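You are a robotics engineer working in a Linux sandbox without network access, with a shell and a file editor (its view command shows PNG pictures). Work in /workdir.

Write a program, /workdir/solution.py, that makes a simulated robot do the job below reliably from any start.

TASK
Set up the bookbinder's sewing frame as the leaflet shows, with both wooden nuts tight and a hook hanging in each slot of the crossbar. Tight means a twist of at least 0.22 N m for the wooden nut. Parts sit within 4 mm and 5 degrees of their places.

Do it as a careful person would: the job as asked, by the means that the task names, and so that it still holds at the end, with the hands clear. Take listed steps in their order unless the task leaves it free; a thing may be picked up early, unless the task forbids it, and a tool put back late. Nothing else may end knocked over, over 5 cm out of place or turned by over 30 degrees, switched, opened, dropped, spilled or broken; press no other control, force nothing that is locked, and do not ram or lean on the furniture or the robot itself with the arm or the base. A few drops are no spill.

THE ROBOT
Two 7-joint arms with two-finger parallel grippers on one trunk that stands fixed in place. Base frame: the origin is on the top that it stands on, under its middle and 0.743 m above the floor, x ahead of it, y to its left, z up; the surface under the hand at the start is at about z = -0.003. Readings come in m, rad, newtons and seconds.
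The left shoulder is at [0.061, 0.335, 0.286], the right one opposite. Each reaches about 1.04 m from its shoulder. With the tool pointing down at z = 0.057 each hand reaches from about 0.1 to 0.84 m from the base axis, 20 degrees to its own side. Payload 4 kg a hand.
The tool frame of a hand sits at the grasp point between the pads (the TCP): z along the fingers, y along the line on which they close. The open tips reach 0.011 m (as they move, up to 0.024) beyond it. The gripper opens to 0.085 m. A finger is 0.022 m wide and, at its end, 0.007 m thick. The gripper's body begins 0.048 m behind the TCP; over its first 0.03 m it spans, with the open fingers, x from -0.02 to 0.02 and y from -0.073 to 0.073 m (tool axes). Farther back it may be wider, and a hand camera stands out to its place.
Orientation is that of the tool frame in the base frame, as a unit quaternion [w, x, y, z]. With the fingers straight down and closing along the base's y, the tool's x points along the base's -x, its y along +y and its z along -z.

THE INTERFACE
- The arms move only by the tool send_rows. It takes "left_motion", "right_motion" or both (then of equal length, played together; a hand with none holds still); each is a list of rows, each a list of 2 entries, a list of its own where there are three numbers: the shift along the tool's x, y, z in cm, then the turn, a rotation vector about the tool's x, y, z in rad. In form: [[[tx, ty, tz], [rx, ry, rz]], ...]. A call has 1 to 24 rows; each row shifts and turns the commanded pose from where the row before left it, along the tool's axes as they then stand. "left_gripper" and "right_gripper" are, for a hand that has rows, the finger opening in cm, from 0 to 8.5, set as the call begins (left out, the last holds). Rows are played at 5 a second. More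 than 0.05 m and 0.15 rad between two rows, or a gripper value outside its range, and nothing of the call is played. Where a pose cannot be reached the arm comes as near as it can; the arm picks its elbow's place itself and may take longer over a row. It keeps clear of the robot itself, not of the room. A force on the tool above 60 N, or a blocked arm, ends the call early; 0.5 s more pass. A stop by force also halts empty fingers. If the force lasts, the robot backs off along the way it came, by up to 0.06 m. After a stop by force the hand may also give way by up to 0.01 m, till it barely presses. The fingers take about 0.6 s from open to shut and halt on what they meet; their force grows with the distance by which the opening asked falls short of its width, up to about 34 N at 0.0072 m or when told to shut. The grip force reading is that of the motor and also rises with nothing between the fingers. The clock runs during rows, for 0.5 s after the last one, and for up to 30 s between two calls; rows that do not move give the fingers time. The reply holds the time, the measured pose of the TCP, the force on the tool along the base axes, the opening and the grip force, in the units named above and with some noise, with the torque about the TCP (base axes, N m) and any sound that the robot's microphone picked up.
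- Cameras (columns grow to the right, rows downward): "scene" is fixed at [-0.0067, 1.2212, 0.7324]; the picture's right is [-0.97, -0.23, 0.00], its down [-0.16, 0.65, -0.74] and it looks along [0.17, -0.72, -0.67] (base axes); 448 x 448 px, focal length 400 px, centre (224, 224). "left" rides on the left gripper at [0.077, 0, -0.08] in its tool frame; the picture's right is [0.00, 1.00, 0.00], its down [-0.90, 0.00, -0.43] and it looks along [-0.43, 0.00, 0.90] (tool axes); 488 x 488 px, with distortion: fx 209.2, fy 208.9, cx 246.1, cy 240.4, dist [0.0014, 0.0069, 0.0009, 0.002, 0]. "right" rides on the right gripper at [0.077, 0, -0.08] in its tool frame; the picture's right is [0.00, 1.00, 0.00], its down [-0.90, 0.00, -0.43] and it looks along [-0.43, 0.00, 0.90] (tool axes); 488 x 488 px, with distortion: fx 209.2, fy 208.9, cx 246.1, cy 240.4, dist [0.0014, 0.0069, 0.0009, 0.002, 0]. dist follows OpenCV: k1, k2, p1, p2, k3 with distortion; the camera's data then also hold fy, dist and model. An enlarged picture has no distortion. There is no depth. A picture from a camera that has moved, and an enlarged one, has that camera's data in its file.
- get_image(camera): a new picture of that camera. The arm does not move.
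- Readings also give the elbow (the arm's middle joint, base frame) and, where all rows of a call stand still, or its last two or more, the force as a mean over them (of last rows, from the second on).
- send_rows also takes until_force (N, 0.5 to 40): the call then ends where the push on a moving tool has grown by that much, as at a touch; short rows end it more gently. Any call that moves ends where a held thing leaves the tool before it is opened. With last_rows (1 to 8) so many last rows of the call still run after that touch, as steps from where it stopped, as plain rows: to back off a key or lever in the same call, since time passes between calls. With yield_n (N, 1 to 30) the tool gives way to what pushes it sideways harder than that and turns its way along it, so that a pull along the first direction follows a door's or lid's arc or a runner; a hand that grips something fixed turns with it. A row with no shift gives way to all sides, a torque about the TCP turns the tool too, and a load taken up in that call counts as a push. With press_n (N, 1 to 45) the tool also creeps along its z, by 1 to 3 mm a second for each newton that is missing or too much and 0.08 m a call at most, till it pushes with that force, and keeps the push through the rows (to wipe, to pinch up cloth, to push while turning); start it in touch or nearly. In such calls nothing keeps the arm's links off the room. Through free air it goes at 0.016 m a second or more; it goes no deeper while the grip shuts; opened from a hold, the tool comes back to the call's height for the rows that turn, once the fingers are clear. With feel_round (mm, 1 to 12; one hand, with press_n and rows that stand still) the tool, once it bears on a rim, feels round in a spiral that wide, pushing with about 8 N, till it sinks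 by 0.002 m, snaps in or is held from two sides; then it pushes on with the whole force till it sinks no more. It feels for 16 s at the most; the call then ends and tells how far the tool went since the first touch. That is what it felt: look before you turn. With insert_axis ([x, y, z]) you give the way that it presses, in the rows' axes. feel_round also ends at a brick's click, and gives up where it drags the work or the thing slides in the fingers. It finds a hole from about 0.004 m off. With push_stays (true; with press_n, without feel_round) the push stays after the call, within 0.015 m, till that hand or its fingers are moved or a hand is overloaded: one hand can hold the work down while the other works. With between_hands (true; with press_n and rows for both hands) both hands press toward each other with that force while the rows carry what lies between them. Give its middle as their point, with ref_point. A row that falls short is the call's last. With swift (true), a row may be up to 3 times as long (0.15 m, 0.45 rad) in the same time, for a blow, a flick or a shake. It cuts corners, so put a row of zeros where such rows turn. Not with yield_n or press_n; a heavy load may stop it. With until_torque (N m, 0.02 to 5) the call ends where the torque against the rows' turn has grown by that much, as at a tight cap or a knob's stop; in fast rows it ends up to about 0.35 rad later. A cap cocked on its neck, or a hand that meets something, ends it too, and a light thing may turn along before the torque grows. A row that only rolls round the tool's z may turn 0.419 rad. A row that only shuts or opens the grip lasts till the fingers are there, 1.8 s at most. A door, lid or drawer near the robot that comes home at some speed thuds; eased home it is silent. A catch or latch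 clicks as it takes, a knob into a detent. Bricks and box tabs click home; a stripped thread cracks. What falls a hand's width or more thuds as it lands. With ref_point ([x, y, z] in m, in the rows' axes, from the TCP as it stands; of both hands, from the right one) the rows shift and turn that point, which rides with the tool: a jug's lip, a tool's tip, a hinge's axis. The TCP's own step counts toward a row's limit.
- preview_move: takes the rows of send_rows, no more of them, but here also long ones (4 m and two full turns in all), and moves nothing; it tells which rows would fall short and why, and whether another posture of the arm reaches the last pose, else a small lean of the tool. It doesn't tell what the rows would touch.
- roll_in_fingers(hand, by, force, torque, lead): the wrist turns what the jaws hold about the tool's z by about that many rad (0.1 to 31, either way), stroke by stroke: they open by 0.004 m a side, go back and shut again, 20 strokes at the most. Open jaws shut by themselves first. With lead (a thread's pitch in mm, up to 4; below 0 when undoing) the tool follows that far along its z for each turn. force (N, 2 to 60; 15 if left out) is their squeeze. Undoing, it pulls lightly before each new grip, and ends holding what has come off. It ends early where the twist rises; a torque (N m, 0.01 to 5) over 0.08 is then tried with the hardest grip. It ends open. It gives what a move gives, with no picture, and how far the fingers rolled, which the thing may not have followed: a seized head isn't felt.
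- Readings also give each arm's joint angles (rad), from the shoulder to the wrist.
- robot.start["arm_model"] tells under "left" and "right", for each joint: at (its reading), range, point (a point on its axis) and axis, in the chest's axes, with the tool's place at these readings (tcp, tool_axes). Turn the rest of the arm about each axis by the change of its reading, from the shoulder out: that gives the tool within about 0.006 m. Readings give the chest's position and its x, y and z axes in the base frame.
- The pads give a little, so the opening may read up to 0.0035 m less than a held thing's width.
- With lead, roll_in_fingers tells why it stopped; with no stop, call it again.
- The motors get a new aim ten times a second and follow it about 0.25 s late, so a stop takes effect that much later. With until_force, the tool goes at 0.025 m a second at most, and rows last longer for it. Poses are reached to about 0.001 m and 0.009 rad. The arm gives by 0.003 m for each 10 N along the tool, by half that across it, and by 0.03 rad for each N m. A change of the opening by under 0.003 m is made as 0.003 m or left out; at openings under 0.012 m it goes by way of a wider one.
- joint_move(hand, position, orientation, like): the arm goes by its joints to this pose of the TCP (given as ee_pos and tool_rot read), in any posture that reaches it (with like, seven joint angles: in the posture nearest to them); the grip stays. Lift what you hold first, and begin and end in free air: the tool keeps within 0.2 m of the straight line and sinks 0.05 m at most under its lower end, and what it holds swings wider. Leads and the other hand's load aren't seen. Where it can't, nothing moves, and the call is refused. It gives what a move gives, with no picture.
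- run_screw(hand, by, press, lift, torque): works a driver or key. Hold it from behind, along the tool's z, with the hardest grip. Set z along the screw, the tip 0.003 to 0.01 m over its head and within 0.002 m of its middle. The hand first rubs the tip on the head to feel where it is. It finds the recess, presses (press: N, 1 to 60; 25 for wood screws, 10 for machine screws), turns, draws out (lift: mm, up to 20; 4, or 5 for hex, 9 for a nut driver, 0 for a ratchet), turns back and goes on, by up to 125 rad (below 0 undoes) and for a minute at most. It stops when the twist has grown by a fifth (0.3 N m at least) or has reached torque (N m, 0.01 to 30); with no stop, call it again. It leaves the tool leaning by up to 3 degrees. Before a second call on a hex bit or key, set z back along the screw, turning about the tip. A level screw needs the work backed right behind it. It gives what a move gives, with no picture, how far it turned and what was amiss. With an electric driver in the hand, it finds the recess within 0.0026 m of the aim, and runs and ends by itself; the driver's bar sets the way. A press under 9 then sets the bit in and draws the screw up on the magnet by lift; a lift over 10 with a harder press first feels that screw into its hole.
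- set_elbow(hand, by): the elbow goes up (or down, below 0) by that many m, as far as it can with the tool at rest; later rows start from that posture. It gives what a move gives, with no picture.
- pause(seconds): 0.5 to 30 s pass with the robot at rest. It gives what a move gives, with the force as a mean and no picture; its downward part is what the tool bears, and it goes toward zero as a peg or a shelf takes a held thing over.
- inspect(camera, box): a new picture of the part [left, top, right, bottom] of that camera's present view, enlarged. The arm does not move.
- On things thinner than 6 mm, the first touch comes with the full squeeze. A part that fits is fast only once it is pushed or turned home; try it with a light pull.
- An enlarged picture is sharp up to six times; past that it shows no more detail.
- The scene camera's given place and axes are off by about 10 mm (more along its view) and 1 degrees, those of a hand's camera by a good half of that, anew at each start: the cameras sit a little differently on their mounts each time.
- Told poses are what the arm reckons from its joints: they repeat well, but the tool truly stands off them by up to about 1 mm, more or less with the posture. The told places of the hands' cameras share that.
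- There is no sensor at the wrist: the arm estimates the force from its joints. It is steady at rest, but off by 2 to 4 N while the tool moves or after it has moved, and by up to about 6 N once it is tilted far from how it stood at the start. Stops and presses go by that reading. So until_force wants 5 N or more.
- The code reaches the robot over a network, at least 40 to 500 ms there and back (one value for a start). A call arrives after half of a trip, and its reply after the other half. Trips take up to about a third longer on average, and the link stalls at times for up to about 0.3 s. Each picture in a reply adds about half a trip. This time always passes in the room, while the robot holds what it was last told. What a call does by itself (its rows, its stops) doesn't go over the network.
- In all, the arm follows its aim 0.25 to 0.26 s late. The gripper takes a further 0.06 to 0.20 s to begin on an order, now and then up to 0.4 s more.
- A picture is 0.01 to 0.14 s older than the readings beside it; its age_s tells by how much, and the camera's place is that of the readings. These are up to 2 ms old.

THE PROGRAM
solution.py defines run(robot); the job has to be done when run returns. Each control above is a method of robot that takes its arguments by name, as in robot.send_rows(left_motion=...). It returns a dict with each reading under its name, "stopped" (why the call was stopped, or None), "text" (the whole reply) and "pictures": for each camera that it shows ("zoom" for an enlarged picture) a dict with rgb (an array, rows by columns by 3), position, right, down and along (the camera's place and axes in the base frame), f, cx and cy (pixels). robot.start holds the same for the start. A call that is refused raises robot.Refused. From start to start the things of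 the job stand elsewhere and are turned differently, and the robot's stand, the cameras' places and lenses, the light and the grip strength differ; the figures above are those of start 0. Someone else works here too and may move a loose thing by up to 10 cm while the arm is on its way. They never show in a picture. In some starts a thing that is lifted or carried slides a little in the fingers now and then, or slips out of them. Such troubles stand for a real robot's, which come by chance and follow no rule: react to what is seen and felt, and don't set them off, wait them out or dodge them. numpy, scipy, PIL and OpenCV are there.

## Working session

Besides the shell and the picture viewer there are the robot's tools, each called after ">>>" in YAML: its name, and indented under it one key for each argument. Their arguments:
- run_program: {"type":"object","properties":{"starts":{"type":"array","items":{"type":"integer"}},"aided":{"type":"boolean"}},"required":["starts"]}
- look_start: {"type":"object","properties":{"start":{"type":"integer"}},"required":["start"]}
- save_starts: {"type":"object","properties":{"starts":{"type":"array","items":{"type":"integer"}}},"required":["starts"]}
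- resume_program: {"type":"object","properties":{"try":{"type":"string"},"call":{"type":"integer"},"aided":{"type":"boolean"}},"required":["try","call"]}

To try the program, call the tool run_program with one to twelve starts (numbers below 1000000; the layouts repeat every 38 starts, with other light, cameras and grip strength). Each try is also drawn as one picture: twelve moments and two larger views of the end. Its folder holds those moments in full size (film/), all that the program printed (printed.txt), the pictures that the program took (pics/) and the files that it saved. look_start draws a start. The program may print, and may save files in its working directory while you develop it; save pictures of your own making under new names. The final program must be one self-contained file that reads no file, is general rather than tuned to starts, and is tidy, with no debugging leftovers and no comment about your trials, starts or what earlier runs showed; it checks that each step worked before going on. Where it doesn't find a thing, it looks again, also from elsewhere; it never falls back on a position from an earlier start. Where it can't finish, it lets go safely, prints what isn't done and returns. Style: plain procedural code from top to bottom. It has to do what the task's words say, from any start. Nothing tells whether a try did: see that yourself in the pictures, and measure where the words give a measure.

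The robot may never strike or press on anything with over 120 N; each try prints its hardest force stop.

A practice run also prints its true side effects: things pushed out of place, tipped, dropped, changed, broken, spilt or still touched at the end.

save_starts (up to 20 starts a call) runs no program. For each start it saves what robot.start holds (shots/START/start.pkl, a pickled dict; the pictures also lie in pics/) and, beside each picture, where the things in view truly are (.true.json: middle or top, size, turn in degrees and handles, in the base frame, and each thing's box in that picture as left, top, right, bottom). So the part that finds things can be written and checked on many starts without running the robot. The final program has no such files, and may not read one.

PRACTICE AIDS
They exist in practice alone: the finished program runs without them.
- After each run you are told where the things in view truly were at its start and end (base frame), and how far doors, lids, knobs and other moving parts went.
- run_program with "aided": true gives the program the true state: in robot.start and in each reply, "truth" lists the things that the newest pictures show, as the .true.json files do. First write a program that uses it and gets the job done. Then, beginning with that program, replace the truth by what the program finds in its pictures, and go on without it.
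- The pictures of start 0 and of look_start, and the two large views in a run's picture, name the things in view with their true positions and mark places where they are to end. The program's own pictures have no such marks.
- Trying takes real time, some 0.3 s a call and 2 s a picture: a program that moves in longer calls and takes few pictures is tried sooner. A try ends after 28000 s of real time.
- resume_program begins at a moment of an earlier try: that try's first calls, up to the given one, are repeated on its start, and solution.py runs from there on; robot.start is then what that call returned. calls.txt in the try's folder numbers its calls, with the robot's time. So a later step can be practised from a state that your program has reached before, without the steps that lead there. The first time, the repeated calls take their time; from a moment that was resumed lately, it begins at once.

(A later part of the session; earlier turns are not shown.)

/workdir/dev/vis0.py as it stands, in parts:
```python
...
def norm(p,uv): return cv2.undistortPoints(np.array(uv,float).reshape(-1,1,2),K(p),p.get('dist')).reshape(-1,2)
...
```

>>> run_program:
  starts: [216,222,223,224,225,226,227,228,229,235,236]

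```text
start 216: the program ran to its end; ended at 1387 s after 915 calls; force stops 0; side effects: none; picture: runs/063_start216/film.png
truly, at the start (base frame, m): sewing frame bed middle [0.318, 0.217, 0.008], turned -4.0 degrees; frame upright middle [0.289, 0.368, 0.104], turned 148.0 degrees; frame upright middle [0.425, 0.356, 0.104], turned 109.0 degrees; crossbar middle [0.357, 0.443, 0.001], turned -9.0 degrees; tape hook middle [0.178, 0.012, 0.051], turned -118.0 degrees; tape hook middle [0.151, -0.04, 0.051], turned -118.0 degrees; tape hook middle [0.124, -0.092, 0.051], turned -118.0 degrees; wooden nut middle [0.185, 0.615, 0.004], turned -40.0 degrees; wooden nut middle [0.216, 0.538, 0.004], turned -83.0 degrees; upright stand middle [0.366, 0.579, 0.007], turned -94.0 degrees; hook stand middle [0.151, -0.04, 0.031], turned -118.0 degrees; leaflet middle [0.649, 0.178, 0.125], turned -87.0 degrees; book middle [0.675, 0.636, 0.028], turned -93.0 degrees; letter o type middle [0.344, -0.247, 0.007], turned -94.0 degrees; letter a type middle [0.294, -0.244, 0.007], turned -94.0 degrees; book middle [0.675, 0.636, 0.003], turned -97.0 degrees
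truly, at the end (base frame, m): sewing frame bed middle [0.318, 0.217, 0.008], turned -4.0 degrees; frame upright middle [0.178, 0.282, 0.112], turned 86.0 degrees; frame upright middle [0.465, 0.26, 0.112], turned 85.0 degrees; crossbar middle [0.322, 0.27, 0.198], turned -4.0 degrees; tape hook middle [0.256, 0.276, 0.188], turned -4.0 degrees; tape hook middle [0.39, 0.266, 0.188], turned -4.0 degrees; tape hook middle [0.323, 0.27, 0.188], turned -4.0 degrees; wooden nut middle [0.465, 0.26, 0.222], turned -154.0 degrees; wooden nut middle [0.178, 0.282, 0.222], turned 154.0 degrees; leaflet middle [0.606, -0.603, 0.125], turned -94.0 degrees; letter t type middle [0.336, -0.381, 0.007], turned -94.0 degrees; letter y type middle [0.333, -0.425, 0.007], turned -94.0 degrees

start 222: the program ran to its end; ended at 2029 s after 1193 calls; force stops 0; side effects: none; picture: runs/063_start222/film.png
truly, at the start (base frame, m): sewing frame bed middle [0.3, 0.367, 0.012], turned 1.0 degrees; frame upright middle [0.511, 0.801, 0.099], turned 134.0 degrees; frame upright middle [0.338, 0.886, 0.099], turned 82.0 degrees; crossbar middle [0.238, 0.562, 0.005], turned 175.0 degrees; tape hook middle [0.282, 0.166, 0.051], turned -108.0 degrees; tape hook middle [0.266, 0.114, 0.051], turned -108.0 degrees; tape hook middle [0.249, 0.063, 0.051], turned -108.0 degrees; wooden nut middle [0.254, 0.627, 0.007], turned 21.0 degrees; wooden nut middle [0.142, 0.893, 0.007], turned 133.0 degrees; hook stand middle [0.266, 0.114, 0.032], turned -108.0 degrees; letter o type middle [0.346, -0.047, 0.012], turned -94.0 degrees; letter a type middle [0.296, -0.043, 0.012], turned -94.0 degrees; letter p type middle [0.343, -0.092, 0.012], turned -94.0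 degrees; letter e type middle [0.292, -0.088, 0.012], turned -94.0 degrees; letter r type middle [0.34, -0.137, 0.012], turned -94.0 degrees; letter g type middle [0.289, -0.133, 0.012], turned -94.0 degrees
truly, at the end (base frame, m): sewing frame bed middle [0.3, 0.367, 0.012], turned 1.0 degrees; frame upright middle [0.432, 0.417, 0.107], turned 90.0 degrees; frame upright middle [0.167, 0.415, 0.107], turned -1.0 degrees; crossbar middle [0.3, 0.415, 0.186], turned -179.0 degrees; tape hook middle [0.3, 0.415, 0.176], turned 0.0 degrees; tape hook middle [0.362, 0.417, 0.176], turned 0.0 degrees; tape hook middle [0.239, 0.415, 0.176], turned 0.0 degrees; wooden nut middle [0.167, 0.415, 0.208], turned 1.0 degrees; wooden nut middle [0.432, 0.417, 0.208], turned -112.0 degrees; leaflet middle [0.605, -0.406, 0.125], turned -94.0 degrees; steel chase middle [0.292, -0.384, 0.003], turned -94.0 degrees; letter y type middle [0.334, -0.227, 0.012], turned -94.0 degrees; letter l type middle [0.283, -0.223, 0.012], turned -94.0 degrees
Trouble: the nut slipped out of the fingers
Trouble: the nut slipped out of the fingers
Trouble: the hook slipped out of the fingers

start 223: the program ran to its end; ended at 1523 s after 872 calls; force stops 0; side effects: none; picture: runs/063_start223/film.png
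truly, at the start (base frame, m): sewing frame bed middle [0.316, 0.407, 0.007], turned 5.0 degrees; frame upright middle [0.364, 0.902, 0.094], turned -179.0 degrees; frame upright middle [0.433, 0.74, 0.094], turned -31.0 degrees; crossbar middle [0.349, 0.668, 0.0], turned -3.0 degrees; tape hook middle [0.17, 0.195, 0.045], turned -76.0 degrees; tape hook middle [0.183, 0.142, 0.045], turned -76.0 degrees; tape hook middle [0.196, 0.09, 0.045], turned -76.0 degrees; wooden nut middle [0.305, 0.953, 0.002], turned -155.0 degrees; wooden nut middle [0.156, 0.584, 0.002], turned -62.0 degrees; letter o type middle [0.355, -0.034, 0.008], turned -90.0 degrees; letter a type middle [0.301, -0.034, 0.008], turned -90.0 degrees; letter p type middle [0.355, -0.081, 0.008], turned -90.0 degrees; letter e type middle [0.301, -0.081, 0.008], turned -90.0 degrees; upright stand middle [0.327, 0.786, 0.024], turned -90.0 degrees; letter r type middle [0.354, -0.129, 0.008], turned -90.0 degrees; letter g type middle [0.301, -0.129, 0.008], turned -90.0 degrees
truly, at the end (base frame, m): sewing frame bed middle [0.316, 0.407, 0.007], turned 5.0 degrees; frame upright middle [0.443, 0.466, 0.101], turned -176.0 degrees; frame upright middle [0.18, 0.444, 0.101], turned -86.0 degrees; crossbar middle [0.312, 0.455, 0.18], turned 5.0 degrees; tape hook middle [0.313, 0.455, 0.17], turned 5.0 degrees; tape hook middle [0.375, 0.46, 0.17], turned 5.0 degrees; tape hook middle [0.251, 0.449, 0.17], turned 5.0 degrees; wooden nut middle [0.443, 0.466, 0.202], turned -73.0 degrees; wooden nut middle [0.18, 0.444, 0.202], turned 18.0 degrees; letter y type middle [0.354, -0.224, 0.008], turned -90.0 degrees; steel chase middle [0.321, -0.379, -0.001], turned -90.0 degrees; letter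 l type middle [0.3, -0.224, 0.008], turned -90.0 degrees; leaflet middle [0.635, -0.38, 0.133], turned -90.0 degrees; letter t type middle [0.354, -0.176, 0.008], turned -90.0 degrees; letter h type middle [0.3, -0.176, 0.008], turned -90.0 degrees
Trouble: the nut is not between the fingers
Trouble: the nut is not where it was
Trouble: the hook slipped out of the fingers

start 224: the program ran to its end; ended at 1569 s after 869 calls; force stops 0; side effects: none; picture: runs/063_start224/film.png
truly, at the start (base frame, m): sewing frame bed middle [0.512, 0.336, 0.013], turned -134.0 degrees; frame upright middle [0.854, 0.468, 0.099], turned 128.0 degrees; frame upright middle [0.691, 0.667, 0.099], turned 149.0 degrees; crossbar middle [0.674, 0.474, 0.006], turned -40.0 degrees; tape hook middle [0.332, 0.106, 0.051], turned -145.0 degrees; tape hook middle [0.288, 0.076, 0.051], turned -145.0 degrees; tape hook middle [0.245, 0.045, 0.051], turned -145.0 degrees; wooden nut middle [0.405, 0.566, 0.009], turned 115.0 degrees; wooden nut middle [0.539, 0.632, 0.009], turned 66.0 degrees; hook stand middle [0.288, 0.076, 0.033], turned -145.0 degrees; letter o type middle [0.206, -0.047, 0.014], turned -133.0 degrees; leaflet middle [0.641, 0.079, 0.137], turned -134.0 degrees; letter a type middle [0.169, -0.013, 0.014], turned -133.0 degrees; letter p type middle [0.176, -0.08, 0.014], turned -133.0 degrees; letter e type middle [0.139, -0.045, 0.014], turned -133.0 degrees; letter r type middle [0.145, -0.113, 0.014], turned -133.0 degrees
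truly, at the end (base frame, m): sewing frame bed middle [0.512, 0.336, 0.013], turned -134.0 degrees; frame upright middle [0.457, 0.207, 0.107], turned 136.0 degrees; frame upright middle [0.638, 0.397, 0.107], turned 136.0 degrees; crossbar middle [0.548, 0.302, 0.185], turned 47.0 degrees; tape hook middle [0.589, 0.346, 0.176], turned -132.0 degrees; tape hook middle [0.506, 0.258, 0.176], turned -134.0 degrees; tape hook middle [0.548, 0.303, 0.176], turned -133.0 degrees; wooden nut middle [0.457, 0.207, 0.207], turned 0.0 degrees; wooden nut middle [0.638, 0.397, 0.207], turned 48.0 degrees; leaflet middle [0.182, -0.489, 0.137], turned -133.0 degrees
Trouble: the nut is not between the fingers
Trouble: the nut is not where it was

start 225: the program ran to its end; ended at 1745 s after 892 calls; force stops 0; side effects: none; picture: runs/063_start225/film.png
truly, at the start (base frame, m): sewing frame bed middle [0.293, -0.149, 0.008], turned 65.0 degrees; frame upright middle [0.353, 0.376, 0.091], turned -123.0 degrees; frame upright middle [0.095, 0.23, 0.091], turned 86.0 degrees; crossbar middle [0.268, 0.089, 0.002], turned -5.0 degrees; tape hook middle [0.374, -0.414, 0.045], turned -84.0 degrees; tape hook middle [0.379, -0.464, 0.045], turned -84.0 degrees; tape hook middle [0.385, -0.515, 0.045], turned -84.0 degrees; wooden nut middle [0.192, 0.374, 0.004], turned 4.0 degrees; wooden nut middle [0.454, 0.117, 0.004], turned -14.0 degrees; leaflet middle [0.641, -0.075, 0.136], turned -83.0 degrees; hook stand middle [0.379, -0.464, 0.028], turned -84.0 degrees; letter o type middle [0.39, -0.604, 0.01], turned -85.0 degrees; letter a type middle [0.34, -0.608, 0.01], turned -85.0 degrees; letter p type middle [0.393, -0.648, 0.01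], turned -85.0 degrees; letter e type middle [0.343, -0.652, 0.01], turned -85.0 degrees; letter r type middle [0.397, -0.692, 0.01], turned -85.0 degrees
truly, at the end (base frame, m): sewing frame bed middle [0.293, -0.149, 0.008], turned 65.0 degrees; frame upright middle [0.199, -0.243, 0.098], turned -115.0 degrees; frame upright middle [0.303, -0.016, 0.098], turned 64.0 degrees; crossbar middle [0.251, -0.129, 0.172], turned 65.0 degrees; tape hook middle [0.227, -0.181, 0.163], turned 66.0 degrees; tape hook middle [0.251, -0.13, 0.163], turned 66.0 degrees; tape hook middle [0.275, -0.077, 0.163], turned 66.0 degrees; wooden nut middle [0.303, -0.016, 0.193], turned 105.0 degrees; wooden nut middle [0.199, -0.243, 0.193], turned 32.0 degrees; book middle [0.589, 0.319, 0.029], turned -84.0 degrees
Trouble: the crossbar is not between the fingers
Trouble: the crossbar is not where it was

start 226: the program ran to its end; ended at 1473 s after 782 calls; force stops 0; side effects: none; picture: runs/063_start226/film.png
truly, at the start (base frame, m): sewing frame bed middle [0.41, 0.456, 0.015], turned -13.0 degrees; frame upright middle [0.545, 0.665, 0.103], turned 142.0 degrees; frame upright middle [0.599, 0.694, 0.103], turned 1.0 degrees; crossbar middle [0.63, 0.329, 0.008], turned -131.0 degrees; tape hook middle [0.267, 0.124, 0.054], turned -160.0 degrees; tape hook middle [0.216, 0.105, 0.054], turned -160.0 degrees; tape hook middle [0.164, 0.086, 0.054], turned -160.0 degrees; wooden nut middle [0.584, 0.6, 0.01], turned 163.0 degrees; wooden nut middle [0.78, 0.349, 0.01], turned -171.0 degrees; hook stand middle [0.216, 0.105, 0.036], turned -160.0 degrees; leaflet middle [0.626, 0.079, 0.127], turned -121.0 degrees; letter o type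 middle [0.154, -0.066, 0.016], turned -131.0 degrees; letter p type middle [0.123, -0.102, 0.016], turned -131.0 degrees; upright stand middle [0.664, 0.577, 0.033], turned -131.0 degrees; letter e type middle [0.083, -0.067, 0.016], turned -131.0 degrees; letter r type middle [0.092, -0.138, 0.016], turned -131.0 degrees
truly, at the end (base frame, m): sewing frame bed middle [0.41, 0.456, 0.015], turned -13.0 degrees; frame upright middle [0.29, 0.534, 0.111], turned -103.0 degrees; frame upright middle [0.552, 0.475, 0.111], turned -14.0 degrees; crossbar middle [0.421, 0.504, 0.191], turned 168.0 degrees; tape hook middle [0.36, 0.518, 0.181], turned -14.0 degrees; tape hook middle [0.482, 0.49, 0.181], turned -12.0 degrees; tape hook middle [0.422, 0.504, 0.181], turned -13.0 degrees; wooden nut middle [0.29, 0.534, 0.213], turned -102.0 degrees; wooden nut middle [0.552, 0.475, 0.213], turned -86.0 degrees

start 227: the program ran to its end; ended at 1455 s after 903 calls; force stops 0; side effects: none; picture: runs/063_start227/film.png
truly, at the start (base frame, m): sewing frame bed middle [0.287, -0.115, 0.01], turned -11.0 degrees; frame upright middle [0.453, 0.277, 0.105], turned -18.0 degrees; frame upright middle [0.187, 0.273, 0.105], turned -107.0 degrees; crossbar middle [0.383, 0.159, 0.002], turned 0.0 degrees; tape hook middle [0.219, -0.319, 0.052], turned -79.0 degrees; tape hook middle [0.23, -0.377, 0.052], turned -79.0 degrees; tape hook middle [0.241, -0.434, 0.052], turned -79.0 degrees; wooden nut middle [0.294, 0.065, 0.005], turned 161.0 degrees; wooden nut middle [0.243, 0.356, 0.005], turned 45.0 degrees; leaflet middle [0.644, -0.109, 0.126], turned -81.0 degrees; hook stand middle [0.23, -0.377, 0.032], turned -79.0 degrees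; letter o type middle [0.373, -0.537, 0.01], turned -89.0 degrees; letter a type middle [0.318, -0.538, 0.01], turned -89.0 degrees; letter p type middle [0.374, -0.586, 0.01], turned -89.0 degrees; letter e type middle [0.319, -0.587, 0.01], turned -89.0 degrees
truly, at the end (base frame, m): sewing frame bed middle [0.287, -0.115, 0.01], turned -11.0 degrees; frame upright middle [0.438, -0.089, 0.113], turned -12.0 degrees; frame upright middle [0.155, -0.035, 0.113], turned -101.0 degrees; crossbar middle [0.297, -0.061, 0.198], turned -11.0 degrees; tape hook middle [0.364, -0.074, 0.188], turned -11.0 degrees; tape hook middle [0.298, -0.061, 0.188], turned -9.0 degrees; tape hook middle [0.23, -0.05, 0.188], turned -11.0 degrees; wooden nut middle [0.155, -0.035, 0.222], turned -58.0 degrees; wooden nut middle [0.438, -0.089, 0.222], turned 136.0 degrees

start 228: the program ran to its end; ended at 1292 s after 799 calls; force stops 0; side effects: none; picture: runs/063_start228/film.png
truly, at the start (base frame, m): sewing frame bed middle [0.341, 0.372, 0.014], turned 169.0 degrees; frame upright middle [0.312, 0.546, 0.102], turned 53.0 degrees; frame upright middle [0.069, 0.58, 0.102], turned 114.0 degrees; crossbar middle [0.37, 0.646, 0.007], turned -4.0 degrees; tape hook middle [0.181, 0.187, 0.053], turned -103.0 degrees; tape hook middle [0.169, 0.134, 0.053], turned -103.0 degrees; tape hook middle [0.156, 0.081, 0.053], turned -103.0 degrees; wooden nut middle [0.194, 0.774, 0.009], turned 150.0 degrees; wooden nut middle [0.185, 0.897, 0.009], turned 32.0 degrees; leaflet middle [0.656, 0.413, 0.135], turned -97.0 degrees; letter o type middle [0.339, -0.04, 0.014], turned -93.0 degrees; letter a type middle [0.289, -0.037, 0.014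], turned -93.0 degrees; letter p type middle [0.337, -0.085, 0.014], turned -93.0 degrees; letter e type middle [0.286, -0.082, 0.014], turned -93.0 degrees; letter r type middle [0.334, -0.129, 0.014], turned -93.0 degrees; letter g type middle [0.284, -0.126, 0.014], turned -93.0 degrees
truly, at the end (base frame, m): sewing frame bed middle [0.341, 0.372, 0.014], turned 169.0 degrees; frame upright middle [0.2, 0.349, 0.11], turned -12.0 degrees; frame upright middle [0.463, 0.298, 0.11], turned 79.0 degrees; crossbar middle [0.331, 0.323, 0.189], turned -11.0 degrees; tape hook middle [0.39, 0.311, 0.18], turned 169.0 degrees; tape hook middle [0.329, 0.323, 0.18], turned 170.0 degrees; tape hook middle [0.271, 0.334, 0.18], turned 170.0 degrees; wooden nut middle [0.463, 0.298, 0.211], turned 91.0 degrees; wooden nut middle [0.2, 0.349, 0.211], turned 129.0 degrees; letter y type middle [0.329, -0.218, 0.014], turned -93.0 degrees; letter l type middle [0.279, -0.216, 0.014], turned -93.0 degrees; letter t type middle [0.332, -0.174, 0.014], turned -93.0 degrees; leaflet middle [0.603, -0.395, 0.135], turned -93.0 degrees; letter h type middle [0.281, -0.171, 0.014], turned -93.0 degrees; steel chase middle [0.29, -0.377, 0.006], turned -93.0 degrees; letter r type middle [0.334, -0.129, 0.014], turned -93.0 degrees

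start 229: the program ran to its end; ended at 1561 s after 876 calls; force stops 0; side effects: none; picture: runs/063_start229/film.png
truly, at the start (base frame, m): sewing frame bed middle [0.446, 0.291, 0.016], turned -90.0 degrees; frame upright middle [0.506, 0.59, 0.108], turned 124.0 degrees; frame upright middle [0.483, 0.702, 0.108], turned -6.0 degrees; crossbar middle [0.379, 0.528, 0.009], turned -5.0 degrees; tape hook middle [0.141, 0.079, 0.057], turned -77.0 degrees; tape hook middle [0.154, 0.023, 0.057], turned -77.0 degrees; tape hook middle [0.168, -0.032, 0.057], turned -77.0 degrees; wooden nut middle [0.215, 0.299, 0.011], turned -47.0 degrees; wooden nut middle [0.298, 0.812, 0.011], turned 15.0 degrees; leaflet middle [0.706, 0.297, 0.138], turned -95.0 degrees; letter o type middle [0.347, -0.173, 0.015], turned -95.0 degrees; hook stand middle [0.154, 0.023, 0.038], turned -77.0 degrees; letter a type middle [0.298, -0.169, 0.015], turned -95.0 degrees; upright stand middle [0.387, 0.655, 0.015], turned -95.0 degrees; letter p type middle [0.343, -0.216, 0.015], turned -95.0 degrees
truly, at the end (base frame, m): sewing frame bed middle [0.446, 0.291, 0.016], turned -90.0 degrees; frame upright middle [0.498, 0.431, 0.116], turned 89.0 degrees; frame upright middle [0.497, 0.152, 0.116], turned -1.0 degrees; crossbar middle [0.497, 0.291, 0.199], turned -90.0 degrees; tape hook middle [0.497, 0.291, 0.189], turned -90.0 degrees; tape hook middle [0.498, 0.227, 0.189], turned -90.0 degrees; tape hook middle [0.496, 0.354, 0.189], turned -90.0 degrees; wooden nut middle [0.498, 0.431, 0.222], turned -132.0 degrees; wooden nut middle [0.497, 0.152, 0.222], turned -140.0 degrees; letter r type middle [0.339, -0.26, 0.015], turned -95.0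 degrees; letter p type middle [0.343, -0.216, 0.015], turned -95.0 degrees; leaflet middle [0.601, -0.533, 0.138], turned -95.0 degrees; letter t type middle [0.335, -0.303, 0.015], turned -95.0 degrees; letter o type middle [0.347, -0.173, 0.015], turned -95.0 degrees; letter y type middle [0.332, -0.346, 0.015], turned -95.0 degrees
Trouble: the nut is not between the fingers
Trouble: the nut is not where it was

start 235: the program ran to its end; ended at 1891 s after 1046 calls; force stops 0; side effects: none; picture: runs/063_start235/film.png
truly, at the start (base frame, m): sewing frame bed middle [0.302, 0.244, 0.016], turned 0.0 degrees; frame upright middle [0.018, 0.714, 0.112], turned -153.0 degrees; frame upright middle [0.352, 0.416, 0.112], turned 3.0 degrees; crossbar middle [0.149, 0.512, 0.008], turned 6.0 degrees; tape hook middle [0.141, 0.041, 0.058], turned -84.0 degrees; tape hook middle [0.147, -0.018, 0.058], turned -84.0 degrees; tape hook middle [0.153, -0.078, 0.058], turned -84.0 degrees; wooden nut middle [0.139, 0.764, 0.011], turned 165.0 degrees; wooden nut middle [0.455, 0.483, 0.011], turned -10.0 degrees; leaflet middle [0.602, -0.521, 0.127], turned -91.0 degrees; letter y type middle [0.32, -0.353, 0.014], turned -91.0 degrees; letter t type middle [0.321, -0.31, 0.014], turned -91.0 degrees; letter r type middle [0.322, -0.266, 0.014], turned -91.0 degrees; letter p type middle [0.323, -0.223, 0.014], turned -91.0 degrees; type case middle [0.297, -0.266, 0.003], turned -91.0 degrees; letter l type middle [0.271, -0.352, 0.014], turned -91.0 degrees
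truly, at the end (base frame, m): sewing frame bed middle [0.302, 0.244, 0.016], turned 0.0 degrees; frame upright middle [0.448, 0.299, 0.12], turned 179.0 degrees; frame upright middle [0.156, 0.298, 0.12], turned -91.0 degrees; crossbar middle [0.302, 0.297, 0.207], turned 0.0 degrees; tape hook middle [0.302, 0.297, 0.197], turned 0.0 degrees; tape hook middle [0.37, 0.297, 0.197], turned 0.0 degrees; tape hook middle [0.236, 0.298, 0.197], turned 0.0 degrees; wooden nut middle [0.448, 0.299, 0.231], turned -7.0 degrees; wooden nut middle [0.156, 0.298, 0.231], turned 99.0 degrees

start 236: the program ran to its end; ended at 1618 s after 1002 calls; force stops 0; side effects: none; picture: runs/063_start236/film.png
truly, at the start (base frame, m): sewing frame bed middle [0.304, 0.288, 0.015], turned 167.0 degrees; frame upright middle [0.148, 0.771, 0.108], turned 93.0 degrees; frame upright middle [0.268, 0.753, 0.108], turned 130.0 degrees; crossbar middle [0.371, 0.473, 0.008], turned -9.0 degrees; tape hook middle [0.233, 0.065, 0.056], turned -70.0 degrees; tape hook middle [0.252, 0.011, 0.056], turned -70.0 degrees; tape hook middle [0.271, -0.043, 0.056], turned -70.0 degrees; wooden nut middle [0.398, 0.841, 0.011], turned -39.0 degrees; wooden nut middle [0.197, 0.609, 0.011], turned 104.0 degrees; hook stand middle [0.252, 0.011, 0.037], turned -70.0 degrees; letter o type middle [0.33, -0.149, 0.014], turned -96.0 degrees; letter a type middle [0.282, -0.144, 0.014], turned -96.0 degrees; letter p type middle [0.326, -0.191, 0.014], turned -96.0 degrees; upright stand middle [0.382, 0.68, 0.014], turned -96.0 degrees; letter e type middle [0.278, -0.186, 0.014], turned -96.0 degrees; letter r type middle [0.322, -0.233, 0.014], turned -96.0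 degrees
truly, at the end (base frame, m): sewing frame bed middle [0.304, 0.288, 0.015], turned 167.0 degrees; frame upright middle [0.429, 0.206, 0.116], turned 76.0 degrees; frame upright middle [0.155, 0.269, 0.116], turned -14.0 degrees; crossbar middle [0.292, 0.237, 0.199], turned -13.0 degrees; tape hook middle [0.229, 0.252, 0.189], turned 167.0 degrees; tape hook middle [0.291, 0.238, 0.189], turned 167.0 degrees; tape hook middle [0.356, 0.221, 0.189], turned 167.0 degrees; wooden nut middle [0.429, 0.206, 0.222], turned -104.0 degrees; wooden nut middle [0.155, 0.269, 0.222], turned -51.0 degrees; leaflet middle [0.581, -0.51, 0.128], turned -96.0 degrees; letter r type middle [0.322, -0.233, 0.014], turned -96.0 degrees; letter t type middle [0.318, -0.276, 0.014], turned -96.0 degrees; letter p type middle [0.326, -0.191, 0.014], turned -96.0 degrees
```

```bash
cd /workdir && python - <<'EOF'
import numpy as np
# bed, upright x2, crossbar, hook x3, nut x2 : x y z (mm) yaw
D={216:"318 217 8 -4;178 282 112 86;465 260 112 85;322 270 198 -4;256 276 188 -4;390 266 188 -4;323 270 188 -4;465 260 222 0;178 282 222 0",
222:"300 367 12 1;432 417 107 90;167 415 107 -1;300 415 186 -179;300 415 176 0;362 417 176 0;239 415 176 0;167 415 208 0;432 417 208 0",
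223:"316 407 7 5;443 466 101 -176;180 444 101 -86;312 455 180 5;313 455 170 5;375 460 170 5;251 449 170 5;443 466 202 0;180 444 202 0",
224:"512 336 13 -134;457 207 107 136;638 397 107 136;548 302 185 47;589 346 176 -132;506 258 176 -134;548 303 176 -133;457 207 207 0;638 397 207 0",
225:"293 -149 8 65;199 -243 98 -115;303 -16 98 64;251 -129 172 65;227 -181 163 66;251 -130 163 66;275 -77 163 66;303 -16 193 0;199 -243 193 0",
226:"410 456 15 -13;290 534 111 -103;552 475 111 -14;421 504 191 168;360 518 181 -14;482 490 181 -12;422 504 181 -13;290 534 213 0;552 475 213 0",
227:"287 -115 10 -11;438 -89 113 -12;155 -35 113 -101;297 -61 198 -11;364 -74 188 -11;298 -61 188 -9;230 -50 188 -11;155 -35 222 0;438 -89 222 0",
228:"341 372 14 169;200 349 110 -12;463 298 110 79;331 323 189 -11;390 311 180 169;329 323 180 170;271 334 180 170;463 298 211 0;200 349 211 0",
229:"446 291 16 -90;498 431 116 89;497 152 116 -1;497 291 199 -90;497 291 189 -90;498 227 189 -90;496 354 189 -90;498 431 222 0;497 152 222 0",
235:"302 244 16 0;448 299 120 179;156 298 120 -91;302 297 207 0;302 297 197 0;370 297 197 0;236 298 197 0;448 299 231 0;156 298 231 0",
236:"304 288 15 167;429 206 116 76;155 269 116 -14;292 237 199 -13;229 252 189 167;291 238 189 167;356 221 189 167;429 206 222 0;155 269 222 0"}
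for k,t in D.items():
    A=np.array([r.split() for r in t.split(';')],float); b=A[0]; s=np.linalg.norm(A[1,:2]-A[2,:2])/270; a=np.radians(b[3])
    R=np.array([[np.cos(a),np.sin(a),0],[-np.sin(a),np.cos(a),0],[0,0,1]]); P=(A[1:,:3]-b[:3])@R.T
    spec=[([-135,135],97.5,90)]*2+[([0],178,180)]+[([-63,0,63],168.7,360)]*3+[([-135,135],200.5,0)]*2
    d=[min(np.linalg.norm(p-s*np.array([x,49,z])) for x in xs) for p,(xs,z,_) in zip(P,spec)]
    y=[abs((r[3]-b[3]+m/2)%m-m/2) for r,(_,_,m) in zip(A[1:],spec) if m]
    print(k,'scale %.2f worst offset %.1f mm, worst turn %.0f deg, nut gap'%(s,max(d),max(y)),(P[6:,2]-P[2,2]-22.5*s).round(1),'slots',sorted((P[3:6,0]/63/s).round().astype(int).tolist()))
EOF
cmp solution.py runs/063_start236/solution.py && echo same; grep -nE "open\(|pickle|truth|import |sys\.|TODO|start [0-9]" solution.py; grep -n "#" solution.py | cut -c1-150
```

```text
216 scale 1.07 worst offset 2.9 mm, worst turn 1 deg, nut gap [0. 0.] slots [-1, 0, 1]
222 scale 0.98 worst offset 2.5 mm, worst turn 2 deg, nut gap [-0.1 -0.1] slots [-1, 0, 1]
223 scale 0.98 worst offset 2.6 mm, worst turn 1 deg, nut gap [0. 0.] slots [-1, 0, 1]
224 scale 0.97 worst offset 2.6 mm, worst turn 2 deg, nut gap [0.1 0.1] slots [-1, 0, 1]
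225 scale 0.92 worst offset 2.0 mm, worst turn 1 deg, nut gap [0.2 0.2] slots [-1, 0, 1]
226 scale 0.99 worst offset 2.2 mm, worst turn 1 deg, nut gap [-0.4 -0.4] slots [-1, 0, 1]
227 scale 1.07 worst offset 3.5 mm, worst turn 2 deg, nut gap [-0. -0.] slots [-1, 0, 1]
228 scale 0.99 worst offset 3.6 mm, worst turn 1 deg, nut gap [-0.3 -0.3] slots [-1, 0, 1]
229 scale 1.03 worst offset 2.6 mm, worst turn 1 deg, nut gap [-0.3 -0.3] slots [-1, 0, 1]
235 scale 1.08 worst offset 2.8 mm, worst turn 1 deg, nut gap [-0.3 -0.3] slots [-1, 0, 1]
236 scale 1.04 worst offset 3.1 mm, worst turn 1 deg, nut gap [-0.4 -0.4] slots [-1, 0, 1]
same
7:from types import SimpleNamespace
9:import cv2
10:import numpy as np
11:from numpy.linalg import inv, norm
12:from scipy.ndimage import correlate1d, gaussian_filter1d, maximum_filter1d
13:from scipy.optimize import least_squares
14:from scipy.spatial import ConvexHull, cKDTree
15:from scipy.spatial.transform import Rotation
24:SPARE = 0.016  # how much wider than a part the fingers come down on it
25:PAD = 0.01  # from the finger tips back to where they hold a part
38:# ---------------------------------------------------------------- poses
91:# ---------------------------------------------------------------- the arms' shape
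167:# ---------------------------------------------------------------- moving
265:    fittings = np.maximum(walls - 0.09 * (centres[..., 2] > 0.22), walls / 9)  # window frames stand out from walls
336:# ---------------------------------------------------------------- pictures
462:# ---------------------------------------------------------------- the map of the table
594:# ---------------------------------------------------------------- the parts' shapes, at their nominal size
623:# Origins: the middle of the bed's slot, on its top; the underside of a hook's knob; else the middle of the underside.
643:# The middle line of a hook's wire, from the shank round the bow, which opens toward -x.
647:RAIL = grid(np.linspace(-0.03, 0.03, 7), [-0.01, 0, 0.01], [-0.008])  # the stand's rail under a hook
648:# Solid pieces on a part's z axis: bottom, top, half length, half width (0 for a round piece).
664:MIDDLE = {"upright": 0.106, "crossbar": 0.01, "nut": 0.011, "hook": 0.007}  # of a part's bulk, on its z axis
709:# ---------------------------------------------------------------- measuring a part
713:FAINT = 0.01  # the squared step in log colour at which an edge counts half
785:# ---------------------------------------------------------------- finding a part
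824:# Weights of red, green and blue; places seen from above that are dark in that mix; places that are light.
1153:# ---------------------------------------------------------------- planning a move
1156:THICKNESS = {"nut": 0.025, "hook": 0.015}  # from face to face
1158:PROUD = {"upright": 0.0, "crossbar": 0.0, "nut": 0.0115, "hook": 0.005}  # how far over its seat a part may be let go
1160:# Where on its axis a lying part is gripped, and how far down the fingers may go on a standing one.
1163:# The best tilt of the hand at a seat, and the greatest at which its camera sees the part go in.
1206:    elif kind == "hook":  # its bow shows best at an angle
1256:        if part.kind == "hook" and stands(pose):  # which way its bow opens shows only once it is lifted
1321:    else:  # the edges of the pads will do as well as their middle
1354:    height = goals_of(part.seat)[0, 2, 3] + 0.3 * MIDDLE[part.kind]  # the tips sweep over the crossbar
1371:# ---------------------------------------------------------------- looking closely
1377:# Poses in which a part looks much as it does in its own: end for end, or a slot along.
1476:    if part.kind == "hook" and lies(part.pose) and not hand_with(part):  # its bow may have passed for its knob
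1534:    if base.kind == "crossbar" and abs(along) < 0.003:  # the ends of its slots are vague, so the looks are averaged
1605:# ---------------------------------------------------------------- handling the parts
1609:TURNING_FREELY, TIGHT, MOST_TWIST = 0.07, 0.25, 0.5  # N m
1816:    for other in parts_of("nut"):  # running one nut down may work the other loose
1850:# ---------------------------------------------------------------- the job
1930:        except Exception as trouble:  # a refused call or a fit that breaks down is met like any other trouble
```

View /workdir/runs/063_start222/film.png

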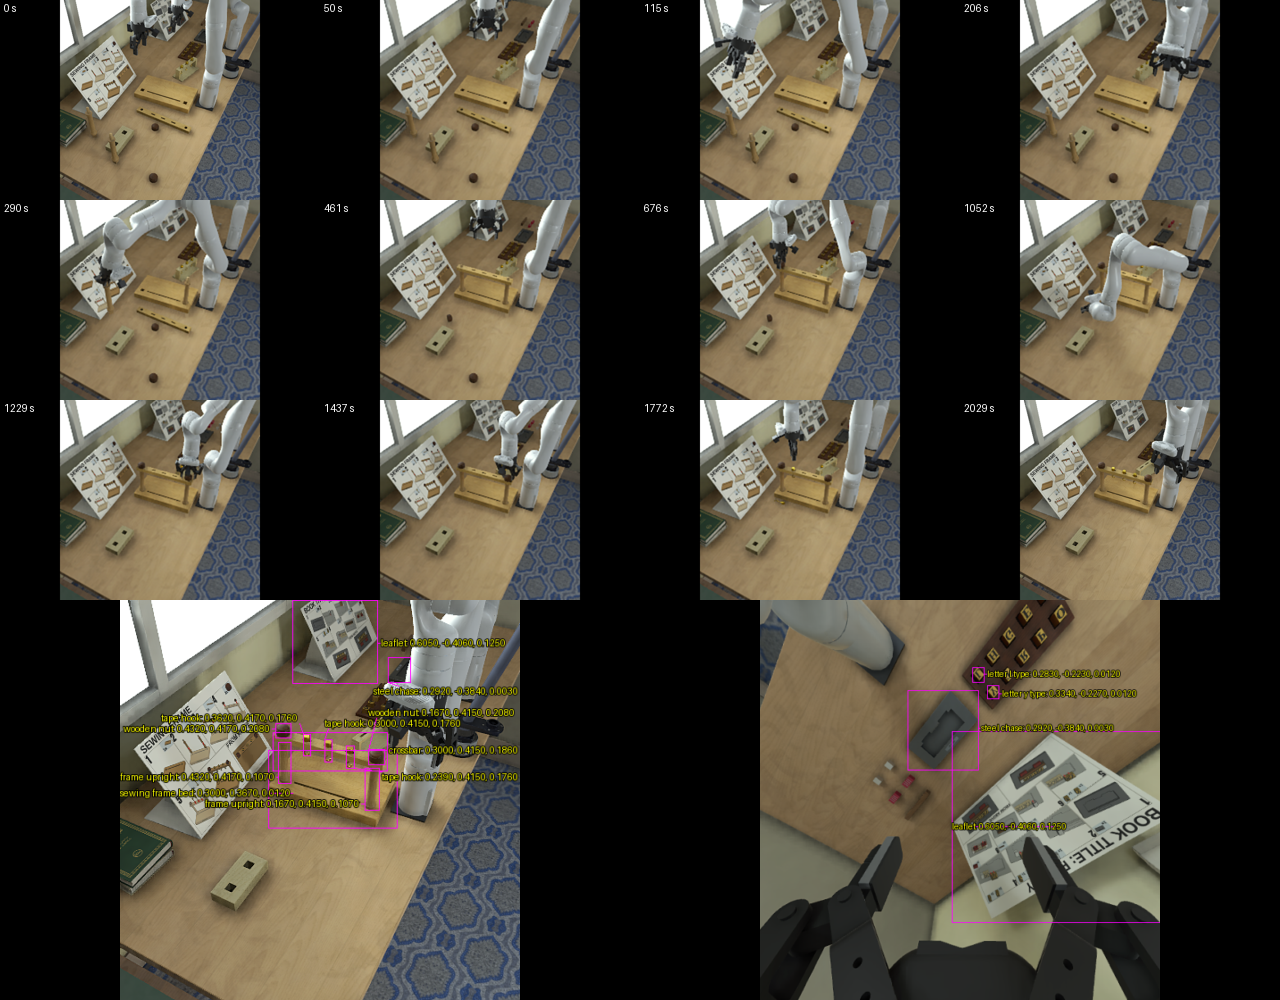

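```bash
cd /workdir && cat dev/fin.py; python - <<'EOF'
import numpy as np
D={227:"287 -115 10 -11;438 -89 113 -12;155 -35 113 -101;297 -61 198 -11;364 -74 188 -11;298 -61 188 -9;230 -50 188 -11;155 -35 222 0;438 -89 222 0",
228:"341 372 14 169;200 349 110 -12;463 298 110 79;331 323 189 -11;390 311 180 169;329 323 180 170;271 334 180 170;463 298 211 0;200 349 211 0",
236:"304 288 15 167;429 206 116 76;155 269 116 -14;292 237 199 -13;229 252 189 167;291 238 189 167;356 221 189 167;429 206 222 0;155 269 222 0"}
for k,t in D.items():
    A=np.array([r.split() for r in t.split(';')],float); b=A[0]; s=(A[7,2]-b[2])/200.5; a=np.radians(b[3])
    R=np.array([[np.cos(a),np.sin(a),0],[-np.sin(a),np.cos(a),0],[0,0,1]]); P=(A[1:,:3]-b[:3])@R.T
    spec=[([-135,135],97.5)]*2+[([0],178)]+[([-63,0,63],168.7)]*3+[([-135,135],200.5)]*2
    print(k,'scale by height %.3f, by span %.3f'%(s,np.linalg.norm(A[1,:2]-A[2,:2])/270),[min((p-s*np.array([x,49,z]) for x in xs),key=np.linalg.norm).round(1).tolist() for p,(xs,z) in zip(P,spec)])
EOF
cmp solution.py dev/good_063.py && echo "solution.py is the tested build"
```

```text
"""fin.py pattern: where the parts truly are at the end of aided runs, in the bed's frame"""
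import sys,glob,pickle,numpy as np
np.set_printoptions(precision=1,suppress=True,linewidth=200,legacy='1.25')
def report(T):
    U=[]
    for t in T:
        if not any(t['name']==u['name'] and np.allclose(t['centre'],u['centre'],atol=.004) for u in U): U.append(t)
    b=[t for t in U if t['name']=='sewing frame bed']
    if not b: return 'no bed'
    b=b[0]; s=b['size'][0]/.34; a=np.radians(b['yaw']); R=np.array([[np.cos(a),np.sin(a),0],[-np.sin(a),np.cos(a),0],[0,0,1]]); out=[]
    for n,xs,z,sym in(('frame upright',(-.135,.135),.0968,90),('crossbar',(0,),.177,180),('wooden nut',(-.135,.135),.1995,1e-9),('tape hook',(-.063,0,.063),.1672,360)):
        for t in U:
            if t['name']==n:
                c=R@(np.array(t['centre'])-b['centre']); e=min((c-np.array([x,-.05,z])*s*[1,-1,1] for x in xs),key=np.linalg.norm)
                out.append('%s%s y%.1f t%s'%(n.split()[-1][0],e*1000,(t['yaw']-b['yaw']+sym/2)%sym-sym/2,t['tilt']))
    return ' '.join(' '.join(out).split())
if __name__=='__main__':
    for d in sorted(glob.glob('/workdir/runs/'+sys.argv[1])):
        f=sorted(glob.glob(d+'/fits*.pkl'))
        if f: T=pickle.load(open(f[-1],'rb'))[-1]['truth']; print(d.split('/')[-1],report(T))
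    print(T[0])
227 scale by height 1.057, by span 1.067 [[0.5, 2.5, -0.1], [-2.1, 1.5, -0.1], [-0.5, 3.1, -0.2], [1.1, 3.1, -0.4], [0.5, 3.3, -0.4], [-1.7, 1.1, -0.4], [-2.1, 1.5, -0.0], [0.5, 2.5, -0.0]]
228 scale by height 0.983, by span 0.992 [[1.4, 1.3, 0.2], [-1.2, 1.2, 0.2], [0.5, 1.9, 0.1], [2.2, 2.4, 0.2], [2.4, 2.2, 0.2], [-0.4, 2.5, 0.2], [-1.2, 1.2, 0.0], [1.4, 1.3, 0.0]]
236 scale by height 1.032, by span 1.041 [[-0.9, 1.2, 0.3], [1.5, 1.4, 0.3], [0.2, 1.8, 0.2], [-0.1, 1.4, -0.2], [1.4, 1.1, -0.2], [-0.7, 3.0, -0.2], [-0.9, 1.2, -0.0], [1.5, 1.4, -0.0]]
solution.py is the tested build
```

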